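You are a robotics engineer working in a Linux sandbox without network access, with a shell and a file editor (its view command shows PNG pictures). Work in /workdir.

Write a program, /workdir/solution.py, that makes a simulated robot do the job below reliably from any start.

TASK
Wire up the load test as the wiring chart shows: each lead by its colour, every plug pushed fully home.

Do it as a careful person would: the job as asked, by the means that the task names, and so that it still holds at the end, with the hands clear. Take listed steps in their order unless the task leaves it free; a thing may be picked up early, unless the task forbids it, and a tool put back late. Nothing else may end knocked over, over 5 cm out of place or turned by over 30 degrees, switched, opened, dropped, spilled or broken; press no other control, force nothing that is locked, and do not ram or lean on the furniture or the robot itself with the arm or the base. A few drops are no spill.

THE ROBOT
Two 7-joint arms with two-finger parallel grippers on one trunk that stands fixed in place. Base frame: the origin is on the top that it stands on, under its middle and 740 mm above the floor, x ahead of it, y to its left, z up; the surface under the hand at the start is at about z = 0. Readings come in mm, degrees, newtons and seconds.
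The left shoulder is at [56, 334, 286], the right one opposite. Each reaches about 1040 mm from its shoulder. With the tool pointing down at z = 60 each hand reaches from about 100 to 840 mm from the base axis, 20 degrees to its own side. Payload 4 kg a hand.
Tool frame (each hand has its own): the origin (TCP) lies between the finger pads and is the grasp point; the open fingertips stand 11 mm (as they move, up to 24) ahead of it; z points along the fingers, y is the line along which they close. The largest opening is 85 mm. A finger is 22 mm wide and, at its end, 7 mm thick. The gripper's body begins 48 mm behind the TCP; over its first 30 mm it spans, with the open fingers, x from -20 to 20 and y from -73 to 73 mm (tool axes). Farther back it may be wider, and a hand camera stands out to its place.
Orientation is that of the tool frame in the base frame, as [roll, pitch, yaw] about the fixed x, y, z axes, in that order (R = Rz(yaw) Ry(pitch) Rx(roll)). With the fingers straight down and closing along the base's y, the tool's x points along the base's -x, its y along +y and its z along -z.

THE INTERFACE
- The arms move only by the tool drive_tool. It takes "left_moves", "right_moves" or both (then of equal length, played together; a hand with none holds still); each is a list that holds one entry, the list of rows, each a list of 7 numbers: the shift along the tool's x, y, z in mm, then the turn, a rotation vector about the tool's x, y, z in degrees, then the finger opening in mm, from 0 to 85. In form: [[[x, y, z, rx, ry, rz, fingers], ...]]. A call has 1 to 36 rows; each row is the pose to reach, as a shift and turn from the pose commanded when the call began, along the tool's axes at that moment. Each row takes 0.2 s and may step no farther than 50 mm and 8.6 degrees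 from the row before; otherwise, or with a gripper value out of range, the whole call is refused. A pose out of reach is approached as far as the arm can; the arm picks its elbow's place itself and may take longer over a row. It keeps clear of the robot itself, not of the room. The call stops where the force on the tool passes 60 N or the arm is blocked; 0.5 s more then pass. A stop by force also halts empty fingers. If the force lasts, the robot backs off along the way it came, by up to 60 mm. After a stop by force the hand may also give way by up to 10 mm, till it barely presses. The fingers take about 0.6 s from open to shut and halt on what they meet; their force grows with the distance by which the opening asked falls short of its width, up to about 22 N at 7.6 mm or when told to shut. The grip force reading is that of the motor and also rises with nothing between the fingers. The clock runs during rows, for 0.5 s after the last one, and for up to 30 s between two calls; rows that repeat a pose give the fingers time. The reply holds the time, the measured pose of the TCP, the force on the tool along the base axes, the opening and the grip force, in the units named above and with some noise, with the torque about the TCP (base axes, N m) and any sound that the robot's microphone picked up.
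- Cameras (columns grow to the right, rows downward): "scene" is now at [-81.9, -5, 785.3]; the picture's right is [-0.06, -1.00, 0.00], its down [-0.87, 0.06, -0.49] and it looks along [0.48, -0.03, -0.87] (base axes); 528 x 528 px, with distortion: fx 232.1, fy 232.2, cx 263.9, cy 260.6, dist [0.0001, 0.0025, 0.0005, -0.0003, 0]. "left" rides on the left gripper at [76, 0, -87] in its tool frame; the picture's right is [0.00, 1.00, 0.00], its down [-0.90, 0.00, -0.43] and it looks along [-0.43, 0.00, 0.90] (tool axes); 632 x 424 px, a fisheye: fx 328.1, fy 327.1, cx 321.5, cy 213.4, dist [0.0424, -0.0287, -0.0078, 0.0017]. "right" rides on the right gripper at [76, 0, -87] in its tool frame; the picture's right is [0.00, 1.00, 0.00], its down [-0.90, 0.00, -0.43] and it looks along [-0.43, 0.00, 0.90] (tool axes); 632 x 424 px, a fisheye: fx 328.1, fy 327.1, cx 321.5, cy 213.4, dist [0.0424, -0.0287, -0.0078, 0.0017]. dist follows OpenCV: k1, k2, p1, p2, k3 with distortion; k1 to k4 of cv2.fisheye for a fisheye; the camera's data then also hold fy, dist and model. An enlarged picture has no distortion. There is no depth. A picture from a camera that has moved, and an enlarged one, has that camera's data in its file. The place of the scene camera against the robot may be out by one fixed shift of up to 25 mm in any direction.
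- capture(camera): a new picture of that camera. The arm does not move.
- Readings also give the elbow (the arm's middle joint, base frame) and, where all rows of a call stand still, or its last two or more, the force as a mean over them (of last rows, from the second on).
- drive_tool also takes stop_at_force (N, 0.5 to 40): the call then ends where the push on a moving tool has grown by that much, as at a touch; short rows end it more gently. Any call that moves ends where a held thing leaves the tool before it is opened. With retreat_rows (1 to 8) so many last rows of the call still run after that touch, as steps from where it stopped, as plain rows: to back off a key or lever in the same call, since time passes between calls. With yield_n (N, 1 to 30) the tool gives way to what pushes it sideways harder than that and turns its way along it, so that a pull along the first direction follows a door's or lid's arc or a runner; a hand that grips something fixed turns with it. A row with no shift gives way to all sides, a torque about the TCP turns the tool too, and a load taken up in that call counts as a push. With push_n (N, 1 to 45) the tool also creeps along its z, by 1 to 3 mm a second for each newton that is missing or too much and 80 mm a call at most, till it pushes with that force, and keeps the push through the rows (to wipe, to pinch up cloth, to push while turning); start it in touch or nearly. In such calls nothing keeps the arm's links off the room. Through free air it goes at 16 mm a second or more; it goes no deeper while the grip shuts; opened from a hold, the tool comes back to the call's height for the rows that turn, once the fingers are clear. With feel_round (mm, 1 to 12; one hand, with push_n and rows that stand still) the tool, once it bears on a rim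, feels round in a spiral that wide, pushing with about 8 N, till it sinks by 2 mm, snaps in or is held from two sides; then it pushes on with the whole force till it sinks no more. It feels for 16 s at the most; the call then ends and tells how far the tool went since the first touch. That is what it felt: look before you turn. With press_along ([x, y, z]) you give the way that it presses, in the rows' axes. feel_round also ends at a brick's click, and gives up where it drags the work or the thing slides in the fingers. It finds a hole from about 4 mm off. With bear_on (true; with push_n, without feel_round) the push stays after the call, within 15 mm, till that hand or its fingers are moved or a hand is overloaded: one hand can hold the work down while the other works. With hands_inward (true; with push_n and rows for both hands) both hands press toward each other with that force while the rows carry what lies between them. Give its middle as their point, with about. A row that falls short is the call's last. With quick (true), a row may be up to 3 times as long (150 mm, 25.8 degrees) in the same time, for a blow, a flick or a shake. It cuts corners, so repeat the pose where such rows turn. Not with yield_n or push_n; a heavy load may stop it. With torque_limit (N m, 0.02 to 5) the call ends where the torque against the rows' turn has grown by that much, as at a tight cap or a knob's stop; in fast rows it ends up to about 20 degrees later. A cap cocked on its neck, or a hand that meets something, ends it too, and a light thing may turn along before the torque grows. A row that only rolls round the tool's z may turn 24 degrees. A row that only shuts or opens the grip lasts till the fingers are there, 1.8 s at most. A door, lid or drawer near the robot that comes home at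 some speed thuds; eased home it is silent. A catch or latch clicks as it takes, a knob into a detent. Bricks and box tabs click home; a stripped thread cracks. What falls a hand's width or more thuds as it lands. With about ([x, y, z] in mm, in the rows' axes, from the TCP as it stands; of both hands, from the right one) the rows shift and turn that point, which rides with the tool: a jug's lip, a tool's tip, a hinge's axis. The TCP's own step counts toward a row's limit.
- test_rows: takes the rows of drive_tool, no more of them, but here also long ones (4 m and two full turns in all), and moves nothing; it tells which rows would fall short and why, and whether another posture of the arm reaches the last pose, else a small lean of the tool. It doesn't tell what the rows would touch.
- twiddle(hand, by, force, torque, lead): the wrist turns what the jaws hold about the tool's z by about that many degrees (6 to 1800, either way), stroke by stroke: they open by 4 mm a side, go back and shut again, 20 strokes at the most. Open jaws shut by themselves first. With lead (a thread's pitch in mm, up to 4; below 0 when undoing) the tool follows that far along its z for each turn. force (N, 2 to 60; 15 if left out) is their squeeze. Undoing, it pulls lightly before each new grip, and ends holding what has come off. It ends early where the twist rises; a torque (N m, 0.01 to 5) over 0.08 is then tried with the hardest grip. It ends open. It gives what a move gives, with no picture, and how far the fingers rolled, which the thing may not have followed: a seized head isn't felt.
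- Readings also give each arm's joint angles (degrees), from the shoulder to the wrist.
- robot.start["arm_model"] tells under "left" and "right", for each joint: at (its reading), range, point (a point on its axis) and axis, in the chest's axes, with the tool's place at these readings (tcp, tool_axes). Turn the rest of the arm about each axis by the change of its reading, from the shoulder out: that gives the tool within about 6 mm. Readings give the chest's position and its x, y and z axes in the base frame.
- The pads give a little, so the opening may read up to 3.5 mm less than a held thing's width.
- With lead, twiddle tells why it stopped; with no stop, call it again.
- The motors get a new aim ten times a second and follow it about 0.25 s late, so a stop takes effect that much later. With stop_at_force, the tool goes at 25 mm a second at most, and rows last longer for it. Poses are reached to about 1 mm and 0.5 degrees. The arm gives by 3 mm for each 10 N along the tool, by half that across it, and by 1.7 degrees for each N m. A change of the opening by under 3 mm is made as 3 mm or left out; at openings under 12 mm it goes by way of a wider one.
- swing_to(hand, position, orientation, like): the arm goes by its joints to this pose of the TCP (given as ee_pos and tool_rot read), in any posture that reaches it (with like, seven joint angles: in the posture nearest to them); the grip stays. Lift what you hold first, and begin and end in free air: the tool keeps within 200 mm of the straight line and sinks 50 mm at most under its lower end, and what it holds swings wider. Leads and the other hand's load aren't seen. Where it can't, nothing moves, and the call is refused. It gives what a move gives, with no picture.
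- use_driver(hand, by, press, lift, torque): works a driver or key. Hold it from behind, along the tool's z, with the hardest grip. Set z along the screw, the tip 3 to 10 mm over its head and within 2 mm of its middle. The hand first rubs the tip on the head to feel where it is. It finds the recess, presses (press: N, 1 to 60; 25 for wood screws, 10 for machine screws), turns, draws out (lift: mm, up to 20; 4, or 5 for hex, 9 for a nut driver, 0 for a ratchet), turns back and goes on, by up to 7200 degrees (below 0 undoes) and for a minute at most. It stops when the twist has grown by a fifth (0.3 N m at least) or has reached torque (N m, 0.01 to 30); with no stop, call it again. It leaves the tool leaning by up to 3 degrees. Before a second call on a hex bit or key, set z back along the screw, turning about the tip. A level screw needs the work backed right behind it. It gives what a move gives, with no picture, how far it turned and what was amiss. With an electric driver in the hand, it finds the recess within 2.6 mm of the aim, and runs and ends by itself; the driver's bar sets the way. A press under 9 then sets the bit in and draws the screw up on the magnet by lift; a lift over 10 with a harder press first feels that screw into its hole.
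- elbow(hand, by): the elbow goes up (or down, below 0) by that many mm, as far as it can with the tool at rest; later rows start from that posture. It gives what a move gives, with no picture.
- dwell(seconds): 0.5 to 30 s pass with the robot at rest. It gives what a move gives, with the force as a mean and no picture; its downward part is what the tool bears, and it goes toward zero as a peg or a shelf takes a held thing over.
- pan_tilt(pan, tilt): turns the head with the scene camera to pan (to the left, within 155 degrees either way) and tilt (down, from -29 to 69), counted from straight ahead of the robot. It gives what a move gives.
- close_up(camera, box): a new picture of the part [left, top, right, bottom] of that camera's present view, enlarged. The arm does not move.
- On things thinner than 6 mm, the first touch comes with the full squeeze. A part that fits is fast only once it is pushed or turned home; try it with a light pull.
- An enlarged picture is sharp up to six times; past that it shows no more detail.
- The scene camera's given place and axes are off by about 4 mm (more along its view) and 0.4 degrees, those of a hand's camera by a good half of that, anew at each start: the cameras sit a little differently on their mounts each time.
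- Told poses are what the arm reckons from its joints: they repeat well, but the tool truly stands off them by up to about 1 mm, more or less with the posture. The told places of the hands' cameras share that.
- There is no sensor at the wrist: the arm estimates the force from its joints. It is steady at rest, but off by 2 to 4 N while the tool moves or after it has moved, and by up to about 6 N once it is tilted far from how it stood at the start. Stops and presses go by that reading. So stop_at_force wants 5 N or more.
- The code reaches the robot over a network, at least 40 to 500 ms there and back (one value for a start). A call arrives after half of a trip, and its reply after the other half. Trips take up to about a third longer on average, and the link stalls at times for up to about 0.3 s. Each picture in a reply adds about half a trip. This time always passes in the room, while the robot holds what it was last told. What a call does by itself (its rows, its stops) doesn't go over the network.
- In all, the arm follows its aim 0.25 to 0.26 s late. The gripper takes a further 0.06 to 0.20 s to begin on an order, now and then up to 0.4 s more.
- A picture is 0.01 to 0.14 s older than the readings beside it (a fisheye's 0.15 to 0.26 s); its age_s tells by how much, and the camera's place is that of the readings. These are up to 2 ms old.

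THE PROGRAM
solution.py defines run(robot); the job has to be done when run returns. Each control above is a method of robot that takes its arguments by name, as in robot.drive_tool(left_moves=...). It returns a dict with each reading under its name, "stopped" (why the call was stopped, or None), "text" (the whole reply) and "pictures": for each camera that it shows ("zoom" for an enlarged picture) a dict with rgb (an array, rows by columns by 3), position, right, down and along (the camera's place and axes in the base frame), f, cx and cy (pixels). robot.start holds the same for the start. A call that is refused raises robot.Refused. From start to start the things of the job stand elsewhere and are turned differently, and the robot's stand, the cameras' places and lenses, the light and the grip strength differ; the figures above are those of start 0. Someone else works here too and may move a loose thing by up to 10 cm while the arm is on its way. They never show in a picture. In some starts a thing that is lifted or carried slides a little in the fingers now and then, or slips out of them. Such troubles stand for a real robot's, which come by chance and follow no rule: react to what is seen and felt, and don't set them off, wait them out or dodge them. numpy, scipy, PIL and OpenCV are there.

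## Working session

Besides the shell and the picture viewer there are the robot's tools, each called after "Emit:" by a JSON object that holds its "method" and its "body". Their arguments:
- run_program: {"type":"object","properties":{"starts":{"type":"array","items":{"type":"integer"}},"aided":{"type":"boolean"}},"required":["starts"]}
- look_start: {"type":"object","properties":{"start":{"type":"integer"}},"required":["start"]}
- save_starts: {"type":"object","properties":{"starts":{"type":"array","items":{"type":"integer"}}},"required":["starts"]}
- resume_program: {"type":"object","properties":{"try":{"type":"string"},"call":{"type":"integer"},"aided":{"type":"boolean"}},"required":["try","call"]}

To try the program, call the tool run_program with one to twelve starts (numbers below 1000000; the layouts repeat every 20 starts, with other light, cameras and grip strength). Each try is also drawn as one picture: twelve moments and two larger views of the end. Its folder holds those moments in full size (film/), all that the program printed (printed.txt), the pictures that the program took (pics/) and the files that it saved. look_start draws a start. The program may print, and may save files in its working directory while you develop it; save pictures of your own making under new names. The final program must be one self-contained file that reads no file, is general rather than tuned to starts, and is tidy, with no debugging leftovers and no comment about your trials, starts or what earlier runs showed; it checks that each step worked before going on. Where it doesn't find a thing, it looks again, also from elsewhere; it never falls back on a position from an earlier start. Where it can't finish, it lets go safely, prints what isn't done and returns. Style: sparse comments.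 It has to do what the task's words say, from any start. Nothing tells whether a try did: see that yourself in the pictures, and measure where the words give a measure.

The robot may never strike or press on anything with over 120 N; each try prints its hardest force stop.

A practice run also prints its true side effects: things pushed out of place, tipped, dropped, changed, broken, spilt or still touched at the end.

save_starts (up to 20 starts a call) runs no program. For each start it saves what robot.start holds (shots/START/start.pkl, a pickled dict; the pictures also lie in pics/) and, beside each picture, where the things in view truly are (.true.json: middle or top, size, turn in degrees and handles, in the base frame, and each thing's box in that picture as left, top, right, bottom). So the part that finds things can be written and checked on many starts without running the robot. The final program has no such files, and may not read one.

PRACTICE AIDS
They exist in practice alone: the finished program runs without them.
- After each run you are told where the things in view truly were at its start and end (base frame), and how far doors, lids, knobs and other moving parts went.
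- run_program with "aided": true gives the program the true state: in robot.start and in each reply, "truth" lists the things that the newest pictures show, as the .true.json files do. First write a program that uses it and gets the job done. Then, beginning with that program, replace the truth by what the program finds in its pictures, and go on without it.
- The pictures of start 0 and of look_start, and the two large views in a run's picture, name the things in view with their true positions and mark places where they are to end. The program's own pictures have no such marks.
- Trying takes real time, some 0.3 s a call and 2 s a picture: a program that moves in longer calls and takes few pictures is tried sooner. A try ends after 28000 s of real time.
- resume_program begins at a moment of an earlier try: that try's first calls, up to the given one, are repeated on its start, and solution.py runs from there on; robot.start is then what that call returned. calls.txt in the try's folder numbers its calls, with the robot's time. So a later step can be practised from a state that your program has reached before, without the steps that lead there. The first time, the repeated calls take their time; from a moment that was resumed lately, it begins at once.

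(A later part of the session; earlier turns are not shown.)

```bash
cd /workdir; ls; ls dev runs; wc dev/sol.py; sed -n 1,420p dev/sol.py
```

```text
dev
pics
runs
shots
solution.py
start0
dev:
__pycache__
brief.py
cat.py
dbg.py
exp1.py
exp2.py
exp3.py
exp4.py
load.py
m0.png
m1.png
m2.png
m3.png
mont.py
sol.py
sol_v1.py
t1.py
t2.py
t3.py
t4.py
t5.py
t6.py
t7.py
t8.py
util.py
v.png

runs:
002_start1
003_start0
004_start0
005_start20
005_start21
005_start22
005_start23
005_start24
005_start25
005_start26
005_start27
005_start28
005_start29
005_start30
005_start31
006_start2
007_start0
007_start14
007_start2
007_start7
008_start0
009_start0
010_start40
010_start41
010_start42
010_start47
011_start0
012_start0
013_start0
014_start0
015_start60
015_start61
015_start62
015_start66
015_start67
015_start68
 1067  6308 52629 dev/sol.py
"""Wires the load test as its chart shows: each lead by its colour, every plug pushed home."""
from collections import Counter, namedtuple
from itertools import product

import cv2
import numpy as np
from scipy.optimize import minimize
from scipy.spatial.transform import Rotation

X, Y, Z = np.eye(3)

# Sizes in mm. A plug's own axes: x toward the pin, origin in the middle of its body.
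BODY, SIDE, TIP, RELIEF = 14.0, 6.0, 30.0, 24.0
SOCKET_Z = 36.0
Unit = namedtuple("Unit", "name sockets width height")
UNITS = (Unit("supply", (0, 1), 135, 116), Unit("board", (2, 3, 4, 5), 190, 90),
         Unit("ammeter", (6, 7), 130, 101), Unit("load", (8, 9), 150, 111))
TINTS = {"red": (1, .34, .31), "yellow": (1, .82, .22), "green": (.45, 1, .59), "blue": (.39, .55, 1)}
COLOURS = (*TINTS, "black")


def unit(v):
    return v / np.linalg.norm(v, axis=-1, keepdims=True)


def wrap(angle):
    return (angle + 180) % 360 - 180


def ramp(v, low, high):
    return np.clip((v - low) / (high - low), 0, 1)


def flat(heading):
    a = np.radians(heading)
    return np.stack([np.cos(a), np.sin(a), 0 * a], -1)


def attitude(heading, pitch=0, roll=0):
    """Axes of something that points along heading, is rolled about that line and pitched up."""
    angles = np.stack(np.broadcast_arrays(-np.asarray(pitch), roll, heading), -1)
    return Rotation.from_euler("yxz", angles, degrees=True).as_matrix()


def disc(radius):
    return cv2.getStructuringElement(cv2.MORPH_ELLIPSE, (2 * radius + 1,) * 2)


# ---------------------------------------------------------------- pictures

class View:
    def __init__(self, picture, shift=0):
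        self.picture = picture
        self.rgb = picture["rgb"].astype(np.float32)
        self.position = np.array(picture["position"], float) + shift
        self.axes = np.array([picture[k] for k in ("right", "down", "along")], float)

    def project(self, points):
        p = self.picture
        local = (np.asarray(points) - self.position) @ self.axes.T
        plane = local[..., :2] / np.maximum(local[..., 2:], 1)
        if p.get("model") == "fisheye":
            radius = np.linalg.norm(plane, axis=-1, keepdims=True) + 1e-9
            angle = np.arctan(radius)
            plane = plane / radius * angle * np.polyval([*p["dist"][::-1], 1], angle ** 2)
        return plane * p["f"] + (p["cx"], p["cy"])

    def sample(self, grid):
        """The colours at a grid of places, below zero where they are out of view."""
        pixels = self.project(grid).astype(np.float32)
        rgb = cv2.remap(self.rgb, pixels, None, cv2.INTER_LINEAR, borderMode=cv2.BORDER_REPLICATE)
        rgb[((pixels < 0) | (pixels > np.array(self.rgb.shape[1::-1]) - 1)).any(-1)] = -1
        return rgb

    def slide(self, point, axis, level):
        """Where the line of sight through point meets the plane axis = level."""
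        ray = point - self.position
        return self.position + ray * (level - self.position @ axis) / (ray @ axis)


def grid(origin, rows, row_steps, columns, column_steps):
    return origin + np.multiply.outer(row_steps, rows)[:, None] + np.multiply.outer(column_steps, columns)


def read(image, places):
    """Values of an image at (row, column) places."""
    cells = np.clip(np.rint(places).astype(int), 0, np.array(image.shape) - 1)
    return image[cells[..., 0], cells[..., 1]]


def peaks(score, floor, apart):
    top = cv2.dilate(score, np.ones((2 * apart + 1,) * 2, np.uint8))
    found = []
    for cell in sorted(np.argwhere((score >= top) & (score > floor)), key=lambda c: -score[tuple(c)]):
        if all(np.abs(cell - other).max() > apart for other in found):
            found.append(cell)
    return found


def chroma(rgb):
    log = np.log(np.maximum(rgb, 0) + .03)
    return log - log.mean(-1, keepdims=True)


def white_of(rgb):
    """The colour of the plain grey that fills most of the picture."""
    seen = rgb[rgb[..., 0] >= 0]
    plain = seen[(np.ptp(seen, axis=1) < .35 * seen.max(1)) & (seen.max(1) > np.percentile(seen.max(1), 40))]
    return np.median(plain if len(plain) else seen, axis=0)


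def depth_of(rgb, colour):
    tint = chroma(np.array(TINTS[colour]))
    return chroma(rgb) @ tint / (tint @ tint)


def likeness(rgb, colour, around=1.0, floor=.2):
    """0 to 1 for each pixel. rgb is divided by white; black is judged against the brightness around."""
    c = chroma(rgb)
    if colour == "black":
        dark = ramp(rgb.max(-1) / around, .62, .36) * ramp(np.linalg.norm(c, axis=-1), .4, .25)
        return np.float32(dark * (rgb[..., 0] >= 0))
    hue = unit(c + 1e-6) @ unit(chroma(np.array(TINTS[colour])))
    return np.float32(ramp(depth_of(rgb, colour), floor, .6 + floor * .7) * ramp(hue, .86, .93))


def surroundings(rgb, width):
    light = cv2.blur(np.float32(rgb.max(-1)), (3, 3))
    return np.maximum(cv2.morphologyEx(light, cv2.MORPH_CLOSE, np.ones((width, width), np.uint8)), .05)


# ---------------------------------------------------------------- chart and sockets

def read_chart(view, middle):
    """The colour of the line under each of the ten terminals, from left to right."""
    votes = Counter()
    for slope in (0, -.03, .03, -.06, .06):
        rgb = view.sample(grid(middle + 150 * X, Z, np.arange(60, 300., 1.5), -Y + slope * Z, np.arange(-330, 330., .7)))
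        rgb /= white_of(rgb)
        around = surroundings(rgb, 25)
        maps = np.array([likeness(rgb, colour, around) for colour in COLOURS])
        kinds = np.where(maps.max(0) > .4, maps.argmax(0), -1)
        for row in kinds:
            edges = np.flatnonzero(np.diff(np.r_[0, row >= 0, 0]))
            lines = [np.bincount(row[a:b]).argmax() for a, b in zip(edges[::2], edges[1::2]) if 3 <= b - a <= 14]
            for first in range(len(lines) - 9):
                ten = lines[first:first + 10]
                if all(ten.count(k) == 2 for k in range(len(COLOURS))):
                    votes[tuple(COLOURS[k] for k in ten)] += 1
    (best, count), (_, other) = (votes.most_common(2) + [(None, 0)] * 2)[:2]
    return best if count >= 6 and count > 3 * other else None


def ring_match(image, step, bands):
    """Weighted means over the circular bands (inner, outer, weight) about each pixel."""
    reach = int(max(band[1] for band in bands) / step) + 1
    radius = np.hypot(*np.mgrid[-reach:reach + 1, -reach:reach + 1]) * step
    kernel = 0
    for inner, outer, weight in bands:
        band = ramp(radius, inner - step / 2, inner + step / 2) * ramp(radius, outer + step / 2, outer - step / 2)
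        kernel = kernel + weight * band / band.sum()
    return cv2.filter2D(np.float32(image), -1, np.float32(kernel), borderType=cv2.BORDER_REPLICATE)


def ring_scores(view, places, step):
    """How well a red and a black socket ring fit at each place of an upright grid."""
    rgb = view.sample(places)
    unseen = ring_match(rgb[..., 0] < 0, step, [(-1, 10, 1)]) > .02
    c = chroma(rgb / 100)
    red = ramp(c[..., 0] - c[..., 1:].max(-1), .15, .6)
    pale = np.log(np.maximum(rgb.max(-1), 0) + 5) + np.linalg.norm(c, axis=-1)
    scores = (ring_match(red, step, [(4.2, 8, 1), (9.3, 12, -1), (-1, 2.5, -.3)]),
              ring_match(pale, step, [(4.2, 8, -1.3), (9.3, 11.5, 1), (2.3, 3.5, .3)]))
    return [np.where(unseen, 0, score) for score in scores]


def find_pairs(view, faces):
    """Socket pairs (red, then black on its right) on upright faces near the given x, best first."""
    step, found = .5, []
    for face in faces:
        foot = face * X + SOCKET_Z * Z
        span = np.arange(-600, 600, step)
        span = span[view.sample(grid(foot, Z, [0], Y, span))[0, :, 0] >= 0]
        if len(span) < 200:
            continue
        places = grid(foot, Z, np.arange(-50, 50, step), Y, span)
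        red, black = ring_scores(view, places, step)
        for row, column in peaks(red, .35, 20):
            top, left = max(row - 10, 0), max(column - 112, 0)
            window = black[top:row + 11, left:max(column - 70, 1)]
            cell = np.add(np.unravel_index(window.argmax(), window.shape), (top, left))
            pair = np.array([view.slide(places[tuple(c)], Z, SOCKET_Z) for c in ((row, column), cell)])
            if window.max() > .15:
                found.append((red[row, column] + min(window.max(), .5), pair))
    pairs = []
    for _, pair in sorted(found, key=lambda f: -f[0]):
        if all(np.linalg.norm(pair[0] - other[0]) > 30 for other in pairs):
            pairs.append(pair)
    return pairs


# ---------------------------------------------------------------- plugs

Plug = namedtuple("Plug", "colour at heading score")


class Table:
    """The table from above, a pixel to the millimetre, as one likeness map for each colour."""

    def __init__(self, views, low, high):
        self.low = np.array(low, float)
        self.places = grid(np.r_[low, SIDE], X, np.arange(high[0] - low[0]), Y, np.arange(high[1] - low[1]))
        rgb = np.full(self.places.shape, -1, np.float32)
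        for view in views:
            rgb = np.where(rgb < 0, view.sample(self.places), rgb)
        self.white = white_of(rgb)
        self.rgb = rgb / self.white
        around = surroundings(self.rgb, 31)
        self.maps = {colour: likeness(self.rgb, colour, around) for colour in COLOURS}

    def blank(self, mask):
        for image in self.maps.values():
            image[mask] = 0

    def under(self, image, points):
        return read(image, points[..., :2] - self.low)

    def bulky(self):
        """Where there is something thicker than a cord."""
        return np.any([cv2.morphologyEx(np.uint8(m > .4), cv2.MORPH_OPEN, disc(4)) for m in self.maps.values()], 0)

    def on_cord(self, plug):
        """Whether a long thin line leaves the plug's back."""
        thin = np.any([m > .3 for m in self.maps.values()], 0) & ~cv2.dilate(np.uint8(self.bulky()), disc(1)).astype(bool)
        _, labels, stats, _ = cv2.connectedComponentsWithStats(cv2.dilate(np.uint8(thin), disc(2)))
        behind = self.under(labels, plug.at + np.array(list(product(range(-36, -23, 3), (-3, 0, 3), (0,))))
                            @ attitude(plug.heading).T)
        return any(label and np.hypot(*stats[label, 2:4]) > 130 for label in behind)

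    def plugs(self, colour):
        """Places that look like a plug with a cord, best first."""
        image = cv2.GaussianBlur(self.maps[colour], (0, 0), .7)
        headings, ahead, aside = np.array(list(product(range(0, 360, 6), range(-12, 13, 2), (-2, 0, 2)))).T
        along, across = flat(headings)[:, :2], flat(headings + 90)[:, :2]
        found = []
        for cell in peaks(cv2.GaussianBlur(image, (0, 0), 4), .5, 8):
            middles = cell + ahead[:, None] * along + aside[:, None] * across

            def mean(xs, ys):
                x, y = np.array(list(product(xs, ys))).T[:, :, None, None]
                return read(image, middles + x * along + y * across).mean(0)

            body = range(-12, 13, 3)
            tail = np.max([mean((-30, -33, -36), (y,)) for y in range(-6, 7, 2)], axis=0)
            score = (mean(body, (-4, -2, 2, 4)) + .3 * mean((-17, -20, -23), (0,)) + .3 * tail
                     - np.maximum(mean(body, (-9,)), mean(body, (9,))) - .5 * mean((-23, -27, -31), (-7, 7))
                     - .5 * mean((19, 23), (-4, 4)) - .5 * mean((22, 28, 34), (0,))) / 1.6
            best = score.argmax()
            found.append(Plug(colour, np.r_[middles[best] + self.low, SIDE], float(headings[best]), score[best]))
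        plugs = []
        for plug in sorted(found, key=lambda p: -p.score):
            if plug.score > .45 and all(np.linalg.norm(plug.at - other.at) > 13 for other in plugs):
                plugs.append(plug)
        return plugs


def plug_parts():
    corners = np.array(list(product((-1, 1), repeat=3)))
    body = np.vstack([corners * (np.array([BODY, SIDE, SIDE]) - 1 + axis) for axis in (X, Y, Z, np.full(3, .58))])
    rim = flat(np.arange(0, 360, 20.))[:, [2, 0, 1]]
    return body, np.vstack([rim * 4.8 - BODY * X, rim * 3 - RELIEF * X])


PLUG_PARTS = plug_parts()


def silhouette(view, parts):
    mask = np.zeros(view.rgb.shape[:2], np.uint8)
    for part in parts:
        cv2.fillConvexPoly(mask, cv2.convexHull(np.int32(16 * view.project(part))), 255, cv2.LINE_8, 4)
    return mask


def outline(view, at, axes):
    return silhouette(view, [at + part @ axes.T for part in PLUG_PARTS])


def fit_outline(view, evidence, place, steps, start=0, spread=np.inf):
    """The changes, fed to place(), at which the plug's outline covers most evidence; and how well it does."""
    area = np.count_nonzero(outline(view, *place(np.zeros(len(steps)))))

    def cover(change):
        mask = outline(view, *place(change))
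        return cv2.mean(evidence, mask)[0] * cv2.countNonZero(mask) / max(area, 1)

    change = np.zeros(len(steps)) + start
    for size in (1, -.5):
        simplex = np.vstack([change, change + size * np.diag(steps)])
        change = minimize(lambda c: .002 * np.sum((c / spread) ** 2) - cover(c), change, method="Nelder-Mead",
                          options=dict(initial_simplex=simplex, xatol=.03, fatol=1e-4)).x
    return change, cover(change)


# ---------------------------------------------------------------- arms
# A pose is (x, y, z, heading, tilt, roll). At zero angles the fingers point down, the camera is on the near side.

DOWN = np.diag([-1., 1, -1])
FORWARD, UPWARD = np.eye(6)[[0, 2]]
FINGERTIP = 24.0
SHOULDER, UPPER_ARM, FOREARM, HAND = np.array([60., 330, 285]), 420.8, 314.4, 309.6
# Both arms' columns, the parked arm's upper arm and the head's mast, as seen by the left arm.
TRUNK = (((60, 330, 0), (60, 330, 285), 50), ((60, -330, 0), (60, -330, 285), 50),
         ((60, -330, 285), (-26, -357, 696), 50), ((0, 0, 0), (-80, 0, 785), 40))


def pose_at(point, heading, tilt, roll=0):
    return np.r_[point, heading, tilt, roll]


def raised(pose, by):
    """The pose drawn back along the fingers."""
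    return pose + np.r_[by * attitude(*pose[3:])[:, 2], 0, 0, 0]


def above(pose, height):
    return np.r_[pose[:2], max(pose[2], height), pose[3:]]


def between(poses, shift, turn):
    """Poses in even steps along a chain of poses, without the first."""
    legs = []
    for a, b in zip(poses, poses[1:]):
        count = int(max(np.linalg.norm(b[:3] - a[:3]) / shift, np.linalg.norm(b[3:] - a[3:]) / turn)) + 1
        legs.append(np.linspace(a, b, count + 1)[1:])
    return np.vstack(legs)


def posture(side, poses, swing):
    """Joint angles and elbow places (mirrored to the left arm), with the elbow swung out by so many degrees."""
    def angle(a, b, axis):
        return np.degrees(np.arctan2((np.cross(a, b) * axis).sum(-1), (a * b).sum(-1)))

    poses = np.atleast_2d(poses) * (1, side, 1, side, 1, side)
    axes = attitude(*poses[:, 3:].T)
    fingers, jaws = -axes[:, :, 2], axes[:, :, 1]
    span = poses[:, :3] - HAND * fingers - SHOULDER
    length, line = np.linalg.norm(span, axis=1, keepdims=True), unit(span)
    up = unit(Z - line * line[:, 2:])
    ahead = (UPPER_ARM ** 2 - FOREARM ** 2 + length ** 2) / (2 * length)
    out = np.cos(np.radians(swing)) * up + np.sin(np.radians(swing)) * np.cross(up, line)
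    elbow = ahead * line + np.sqrt(np.maximum(UPPER_ARM ** 2 - ahead ** 2, 1)) * out
    upper, fore = unit(elbow), unit(span - elbow)
    second, fourth, sixth = unit(np.cross(Z, upper)), unit(np.cross(upper, fore)), unit(np.cross(fore, fingers))
    joints = np.stack([-np.degrees(np.arctan2(upper[:, 1], upper[:, 0])), angle(Z, upper, second),
                       angle(second, fourth, upper), angle(upper, fore, fourth), angle(fourth, sixth, fore),
                       angle(fore, fingers, sixth), wrap(angle(sixth, jaws, fingers) + 180)], -1)
    return joints, elbow + SHOULDER


def distance_to(points, a, b):
    a, b = np.array(a, float), np.array(b, float)
    along = np.clip((points - a) @ (b - a) / ((b - a) @ (b - a)), 0, 1)
    return np.linalg.norm(points - a - along[..., None] * (b - a), axis=-1)


def ease(side, poses):
    """What there is to spare, in degrees or mm, before a joint's limit or the robot's own body."""
    poses, spare = np.atleast_2d(poses), []
    for swing in (0, 15):
        joints, _ = posture(side, poses, swing)
        spare += [142 - joints[:, 3], joints[:, 3] - 32, 114 - joints[:, 5], joints[:, 5] - 12, 166 - abs(joints[:, 6])]
    for offset, radius in (((-76, 0, 87), 42), ((0, 0, 80), 70), ((0, 0, 200), 65), ((0, 0, HAND), 72)):
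        points = (poses[:, :3] + attitude(*poses[:, 3:].T) @ offset) * (1, side, 1)
        spare += [distance_to(points, a, b) - radius - girth for a, b, girth in TRUNK]
    return np.min(spare)


def finger_offset(view, pose, gap):
    """How far a hand's camera sits from its told place, from the edges of the open fingers against a pale ground."""
    axes, scan, normals, offsets = attitude(*pose[3:]), np.arange(-9, 9, .1), [], []
    for side in (-1, 1):
        for edge, along, inward, half in (((11, side * gap / 2, 10), Z, side * Y, 1),
                                          ((-11, side * (gap / 2 + 3.5), -7.3), Y, Z, 8)):
            edge, along, inward = pose[:3] + axes @ edge, axes @ along, axes @ inward
            light = view.sample(grid(edge, along, np.linspace(-half, half, 17), inward, scan)).mean(-1)
            light = np.percentile(light, 15, axis=0)
            pale, dark = light[:10].mean(), light.min()
            if pale < 1.5 * dark + 5:
                return np.full(3, np.nan)
            seen = edge + inward * scan[np.argmax(light < .7 * pale + .3 * dark)]
            normals.append(unit(np.cross(seen - view.position, along)))
            offsets.append(normals[-1] @ (edge - view.position))
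    return np.linalg.lstsq(np.array(normals), offsets, rcond=None)[0] @ axes


class Arm:
    def __init__(self, cell, name):
        self.cell, self.name = cell, name
        self.side = 1 if name == "left" else -1
        self.heading, self.opening, self.parked = 0., 30., False
        self.picture = cell.state["pictures"][name]
        here, view = self.pose(), View(self.picture)
        self.lens_at = (view.position - here[:3]) @ attitude(*here[3:])
        self.lens_axes = view.axes @ attitude(*here[3:])
        self.lens_offset = np.zeros(3)

    def reading(self, name):
        return np.array(self.cell.state[f"{self.name}_{name}"], float)

    def pose(self):
        axes = Rotation.from_euler("xyz", self.reading("tool_rot"), degrees=True).as_matrix() @ DOWN
        pitch, roll, heading = Rotation.from_matrix(axes).as_euler("yxz", degrees=True)
        return pose_at(self.reading("ee_pos"), self.heading + wrap(heading - self.heading), -pitch, roll)

    def holding(self):
        return 9.5 < self.reading("finger_gap") < 13.5

    def drive(self, rows, **options):
        self.parked = False
        rows = [[float(v) for v in row] for row in rows]
```

```bash
cd /workdir; sed -n 420,760p dev/sol.py
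```

```text
        rows = [[float(v) for v in row] for row in rows]
        return self.cell.call("drive_tool", **{f"{self.name}_moves": [rows]}, **options)

    def glide(self, *targets, step=35, **options):
        """Straight lines through the targets. True if the hand got there."""
        path = between([self.pose(), *targets], step, 6.5)
        path = np.vstack([path, path[-1:]])
        for part in np.array_split(path, len(path) // 30 + 1):
            here = self.pose()
            axes = attitude(*here[3:]) @ DOWN
            turns = Rotation.from_matrix(axes.T @ attitude(*part[:, 3:].T) @ DOWN).as_rotvec(degrees=True)
            reply = self.drive(np.c_[(part[:, :3] - here[:3]) @ axes, turns, np.full(len(part), self.opening)], **options)
            nearest = min(part[::-1], key=lambda pose: np.linalg.norm(pose[:3] - self.reading("ee_pos")))
            self.heading = nearest[3]
            if reply["stopped"] or np.linalg.norm(part[-1, :3] - self.reading("ee_pos")) > 10:
                return False
        return True

    def press(self, shift, force):
        """Moves by shift or till that force is met. The arm is springy, so what strain is left is taken back."""
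        aim = self.pose() + np.r_[shift, 0, 0, 0]
        self.glide(aim, step=max(2, np.linalg.norm(shift) / 26), stop_at_force=force)
        if not self.cell.state["stopped"] and np.linalg.norm((aim - self.pose())[:3]) > 2:
            self.glide(2 * self.pose() - aim, step=10)

    def fingers(self, *openings):
        self.opening = openings[-1]
        self.drive([[0] * 6 + [opening] for opening in openings for _ in range(2)])

    def swing(self, pose):
        joints = posture(self.side, pose, 5)[0][0]
        if abs(joints[0]) > 100:
            joints[:3] = wrap(joints[0] + 180), -joints[1], wrap(joints[2] + 180)
        angles = Rotation.from_matrix(attitude(*pose[3:]) @ DOWN).as_euler("xyz", degrees=True)
        try:
            self.cell.call("swing_to", hand=self.name, position=pose[:3].tolist(), orientation=angles.tolist(),
                           like=joints.tolist())
        except self.cell.robot.Refused as why:
            note("swing refused", why)  #dbg
            return False
        self.heading, self.parked = pose[3], False
        return np.linalg.norm(self.pose()[:3] - pose[:3]) < 10

    def reach(self, pose):
        """Swings to a pose in free air, if need be by way of the middle of the bench."""
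        return self.swing(pose) or self.swing(np.r_[300, pose[1] / 3, 330, pose[3:]]) and self.glide(pose)

    def park(self):
        if self.parked:
            return
        here = self.pose()
        if here[2] < 190:
            self.glide(above(raised(here, 50), 0), above(raised(here, 50), 200))
        rest = pose_at((420, 395 * self.side, 492), 25 * self.side, 30)
        if not self.swing(rest):
            self.glide(above(self.pose(), 400))
            self.swing(rest)
        self.parked = True

    def look(self, points):
        here = self.pose()
        axes = attitude(*here[3:])
        right, down, along = self.lens_axes @ axes.T
        lens = dict(self.picture, position=here[:3] + axes @ self.lens_at, right=right, down=down, along=along)
        return self.cell.close_up(self.name, View(lens, axes @ self.lens_offset), points, axes @ self.lens_offset)

    def calibrate(self):
        """Measures how the camera sits on its mount, by the hand's own fingers."""
        self.fingers(85, 85)
        for turn in ((0, 0, 0), (20, -25, 0), (-30, -15, 0)):
            if any(turn):
                self.glide(self.pose() + np.r_[0, 0, 0, turn])
            here = self.pose()
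            axes, gap = attitude(*here[3:]), self.reading("finger_gap")
            view = self.look(here[:3] + box(np.zeros(3), 14, 52, 16) @ axes.T)
            offset = finger_offset(view, here, gap)
            view.position += axes @ np.nan_to_num(offset)
            rest = finger_offset(view, here, gap)
            note("lens", self.name, offset, rest)  #dbg
            if np.linalg.norm(offset) < 10 and np.linalg.norm(rest) < .7:
                self.lens_offset = offset + rest
                break
        self.fingers(30)


def box(middle, *half):
    return middle + np.array(list(product((-1, 1), repeat=3))) * half


# ---------------------------------------------------------------- choosing a grip

class Grip(namedtuple("Grip", "skew tilt back clear")):
    """How the hand stands to a plug: turned, tilted, set back, and how high its tips stay."""

    @property
    def opening(self):
        return 23 + .35 * abs(self.skew)

    @property
    def cost(self):
        return 1.5 * (self.skew / 35) ** 2 + (self.tilt - 11) / 25 + .8 * (self.clear > 3) + .5 * (self.back > 5)

    def pose(self, plug):
        heading = plug.heading + self.skew
        axes = attitude(heading, self.tilt)
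        tip = plug.at - self.back * flat(heading) + axes[:, 2] * (self.clear + 11 * axes[2, 0] - SIDE) / axes[2, 2]
        return pose_at(tip + FINGERTIP * axes[:, 2], heading, self.tilt)

    def points(self):
        """Points on the hand's outside, and on the area that its tips sweep, in the axes of a plug at the origin."""
        half, levels = self.opening / 2, np.arange(0, 131, 10.)
        steps = (0, 12, 50, 72, 100, 130)
        deep = np.interp(levels, steps, (11, 11, 16, 20, 20, 40))
        wide = np.interp(levels, steps, (half + 7, half + 15, half + 38, 60 + half / 4, 64 + half / 4, 45))
        shell = [(i * d, j * w, z) for z, d, w in zip(levels, deep, wide) for i in (-1, 0, 1) for j in (-1, 1)]
        shell += product((-98, -76, -54), (-24, 0, 24), (95,))
        across = np.linspace(7.5, half + 8, 6)
        tips = list(product(np.linspace(-11, 11, 9), np.r_[across, -across], (0,)))
        way = np.vstack([np.array(shell) + lift * Z for lift in (0, 30, 70)])
        pose = self.pose(Plug(None, SIDE * Z, 0, 0))
        return [pose[:3] + (points - FINGERTIP * Z) @ attitude(*pose[3:]).T for points in (way, np.array(tips))]


GRIPS = [Grip(*g) for g in product(range(-40, 41, 10), (11, 17, 24), (2.5, 6), (.5, 4.2))]
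SHELLS, TIPS = (np.array(points) for points in zip(*(grip.points() for grip in GRIPS)))


class Ground:
    """How high things stand on the table: those not to be touched, and the leads."""

    def __init__(self, table, cell):
        self.table = table
        x, y = table.places[..., 0], table.places[..., 1]
        hard = np.where((np.hypot(x, y) < 55) | (x < 75) & (abs(y) < 30), 125., 0)
        hard[(np.hypot(x, y) < 28) | (np.hypot(x - SHOULDER[0], abs(y) - SHOULDER[1]) < 50)] = 300
        for each in UNITS:
            hard = np.where(cell.footprint(each, table.places), np.maximum(hard, each.height), hard)
        soft = np.zeros(x.shape, np.float32)
        for colour, image in table.maps.items():
            points = table.places[image > .5]
            height = np.full(len(points), 3.8)
            for socket in cell.plugged(colour):
                away = np.linalg.norm(points - cell.sockets[socket], axis=1)
                height = np.maximum(height, 42 * ramp(away, 150, 50))
            points += (cell.eye.position - points) * ((height - SIDE) / cell.eye.position[2])[:, None]
            cells = np.clip(np.rint(points[:, :2] - table.low).astype(int), 0, np.array(x.shape) - 1)
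            np.maximum.at(soft, tuple(cells.T), height)
        for socket in cell.done:
            hard[np.linalg.norm(table.places - cell.sockets[socket] * (1, 1, 0) + 18 * X, axis=-1) < 19] += 44
        self.soft, self.bulky = soft, table.bulky()
        self.hard = [cv2.dilate(np.float32(hard), disc(margin)) for margin in (3, 9)]
        self.room = cv2.distanceTransform(np.uint8((soft == 0) & (hard == 0)), cv2.DIST_L2, 3)

    def grips(self, plug):
        """The grips that keep clear of the units, as (cost, grip), best first."""
        under = self.table.under
        local = (self.table.places - plug.at) @ attitude(plug.heading)
        own = (abs(local[..., 0] + 3) < 26) & (abs(local[..., 1]) < 8.5)
        soft = np.where(own, 0, np.maximum(self.soft, 13 * self.bulky))
        body = (abs(local[..., 0]) < BODY) & (abs(local[..., 1]) < 4)
        covered = sum((image[body] > .5).sum() for colour, image in self.table.maps.items() if colour != plug.colour) > 12
        shells, tips = (plug.at * (1, 1, 0) + points @ attitude(plug.heading).T for points in (SHELLS, TIPS))
        hit, near = ((under(hard, shells) > shells[..., 2]).any(1) for hard in self.hard)
        pressed = np.clip(under(soft, tips) - tips[..., 2], 0, 6).sum(1)
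        brushed = (under(soft, shells) > shells[..., 2] + 2).sum(1)
        costs = near + 5 * covered + np.minimum(pressed / 6, 8) + .3 * brushed
        return sorted((grip.cost + cost, grip) for grip, cost, barred in zip(GRIPS, costs, hit) if not barred)


# ---------------------------------------------------------------- the job

Hold = namedtuple("Hold", "at tilt")  # a held plug's middle in the hand's axes, and the tilt that makes it level
Plan = namedtuple("Plan", "cost arm plug grip socket roll landing")
Sweep = namedtuple("Sweep", "cost arm colour start end")
STAND_OFF, HANG = 55, 520
RIM = 12.5  # a plug that stops this far short of home stands on the socket's rim


def hold_of(pose, plug):
    return Hold((plug.at - pose[:3]) @ attitude(*pose[3:]), pose[4])


def carrying(hold, middle, heading, roll=0):
    """The hand's pose that puts the held plug's middle there, level."""
    return pose_at(middle - attitude(heading, hold.tilt, roll) @ hold.at, heading, hold.tilt, roll)


def held(pose, hold):
    return pose[:3] + attitude(*pose[3:]) @ hold.at


def fit_hold(view, pose, hold, colour, lying):
    axes, level = attitude(*pose[3:]), attitude(0, -hold.tilt)
    rgb = view.rgb / white_of(view.rgb[:len(view.rgb) // 3])
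    pads = silhouette(view, [pose[:3] + box((0, y, 0), 11, 10, FINGERTIP) @ axes.T for y in (-15.7, 15.7)]) > 0
    like = likeness(rgb, "black") * ~pads
    if colour == "black":
        evidence = np.float32(np.where(pads, 0, 3 * like - 2))
    else:
        like = np.maximum(like, likeness(rgb, colour))
        evidence = np.float32(np.where(pads, 1.5 * like - .5, 3 * like - 2))

    def moved(change):
        ahead, up, pitch = (change[0], 0, 0) if lying else change
        return Hold(hold.at + level @ (ahead, 0, up), hold.tilt + pitch)

    def place(change):
        return held(pose, moved(change)), axes @ attitude(0, -moved(change).tilt)

    starts = [(k,) for k in range(-10, 11)] if lying else [(.63 * k, .78 * k, p) for k in range(-8, 9) for p in range(-24, 25, 6)]
    start = max(starts, key=lambda c: evidence[outline(view, *place(c)) > 0].sum())
    change, cover = fit_outline(view, evidence, place, (1.5, 1.5, 3)[:len(start)], np.array(start), np.inf if lying else (.8, .8, 6))
    note("lying" if lying else "hold", change, cover)  #dbg
    return moved(change), cover


class Cell:
    def __init__(self, robot):
        self.robot, self.state = robot, robot.start
        self.arms = [Arm(self, "left"), Arm(self, "right")]
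        self.shift = np.zeros(3)
        self.eye = self.sockets = self.chart = None
        self.done = set()
        self.setbacks, self.sweeps = [], []
        self.snapped = False

    def call(self, name, **arguments):
        self.state = {**self.state, **getattr(self.robot, name)(**arguments)}
        self.snapped |= "snap" in self.state["text"]
        return self.state

    def close_up(self, camera, view, points, shift):
        pixels = view.project(points)
        size = np.array(view.rgb.shape[1::-1])
        half = min(np.ptp(pixels, axis=0).max(), size.min() - 2) / 2
        middle = np.clip((pixels.min(0) + pixels.max(0)) / 2, half, size - half)
        reply = self.call("close_up", camera=camera, box=[int(v) for v in np.r_[middle - half, middle + half]])
        return View(reply["pictures"]["zoom"], shift)

    def overview(self):
        for arm in self.arms:
            arm.park()
        return [self.close_up("scene", self.eye, box((215, y, 20), 215, 240, 20), self.shift) for y in (210, -230)]

    def plugged(self, colour):
        return [socket for socket in self.done if self.chart[socket] == colour]

    def facing(self, socket):
        """The heading on which a plug goes into this socket."""
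        across = self.sockets[socket & ~1] - self.sockets[socket | 1]
        return -np.degrees(np.arctan2(across[0], across[1]))

    def footprint(self, each, points, margin=0):
        local = (points - self.sockets[list(each.sockets)].mean(0)) @ attitude(self.facing(each.sockets[0]))
        return (local[..., 0] > -margin) & (abs(local[..., 1]) < each.width / 2 + margin)

    # ---- getting to know the bench

    def find_sockets(self):
        for tilt in (62, 54, 68):
            self.call("pan_tilt", pan=0, tilt=tilt)
            self.eye = View(self.call("capture", camera="scene")["pictures"]["scene"], self.shift)
            views, pairs = self.overview(), []
            for pair in (pair for view in views for pair in find_pairs(view, (280, 340, 400))):
                if all(np.linalg.norm(pair[0] - other[0]) > 30 for other in pairs):
                    pairs.append(pair)
            note("pairs", np.array(pairs)[:, :, :2].reshape(-1, 4))  #dbg
            if len(pairs) >= 5:
                row = np.median([pair[0, 0] for pair in pairs])
                pairs = sorted(pairs, key=lambda pair: abs(pair[0, 0] - row))[:5]
                self.sockets = np.vstack(sorted(pairs, key=lambda pair: -pair[0, 1]))
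                if self.survey():
                    return True
        return False

    def survey(self):
        """Measures the sockets with the hands' cameras, and from that where the scene camera really is."""
        seen = {}
        for arm, group in zip(self.arms, (self.sockets[:6], self.sockets[4:])):
            middle = group.mean(0)
            arm.swing(pose_at((middle[0] - 45, middle[1], 230), 0, 10))
            view = arm.look(box(middle, 10, np.ptp(group[:, 1]) / 2 + 45, 20))
            arm.park()
            for pair in find_pairs(view, middle[0] + np.array([-40, 0, 30])):
                gaps = np.linalg.norm(self.sockets[::2] - pair[0], axis=1)
                if gaps.min() < 42:
                    seen.setdefault(2 * gaps.argmin(), pair)
        if len(seen) < 4:
            return False
        found = [socket + k for socket in seen for k in (0, 1)]
        measured = np.vstack(list(seen.values()))
        rays = unit(self.sockets - self.eye.position)
        across = np.eye(3) - rays[found, :, None] * rays[found, None, :]
        eye = np.linalg.lstsq(np.vstack(across), np.einsum("nij,nj->ni", across, measured).ravel(), rcond=None)[0]
        self.shift = self.shift + eye - self.eye.position
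        self.eye.position = eye
        self.sockets = eye + rays * ((SOCKET_Z - eye[2]) / rays[:, 2:])
        self.sockets[found] = measured
        note("sockets", self.shift, len(seen), self.sockets[:, :2].ravel())  #dbg
        return True

    def find_chart(self):
        middle = self.sockets.mean(0) * (1, 1, 0)
        for half in (250, 330, 200):
            view = self.close_up("scene", self.eye, box(middle + (170, 0, 190), 50, half, 110), self.shift)
            self.chart = read_chart(view, middle)
            if self.chart:
                return True
        return False

    def seat_units(self):
        """Eases a unit that stands out of the row back to the rail, which then takes the push of the plugs."""
        faces = [self.sockets[list(each.sockets)].mean(0) for each in UNITS]
        row, moved = np.median([face[0] for face in faces]), False
        for each, face in zip(UNITS, faces):
            if row - face[0] < 6:
                continue
            arm = self.arms[int(face[1] > 0)]
            nose = Hold(11 * X - FINGERTIP * Z, 30)
            roll = min((0, -15 * arm.side), key=lambda r: -ease(arm.side, carrying(nose, face, 0, r)))
            start, end = (carrying(nose, np.array([x, face[1], 55]), 0, roll) for x in (face[0] - 15, row + 22))
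            if arm.reach(above(start - 30 * FORWARD, 210)):
                arm.fingers(0)
                arm.glide(start)
                arm.press((end - start)[:3], 34)
                arm.glide(arm.pose() - 25 * FORWARD)
                arm.fingers(30)
                moved = True
            arm.park()
        return moved

    def look_round(self):
        views = self.overview()
        table = Table(views, (-30, -520), (int(self.sockets[:, 0].max()) + 40, 480))
        table.blank(np.any([self.footprint(each, table.places, 3) for each in UNITS], 0))
        for socket in sorted(self.done):
            body = grid(self.sockets[socket] + SIDE * Z, flat(self.facing(socket)), np.arange(-25, -7.), Y, np.arange(-6, 7.))
            rgb = np.max([view.sample(body) for view in views], 0) / table.white
            note("check", socket, likeness(rgb, self.chart[socket]).mean())  #dbg
            if likeness(rgb, self.chart[socket]).mean() < .3:
                self.done.remove(socket)
```

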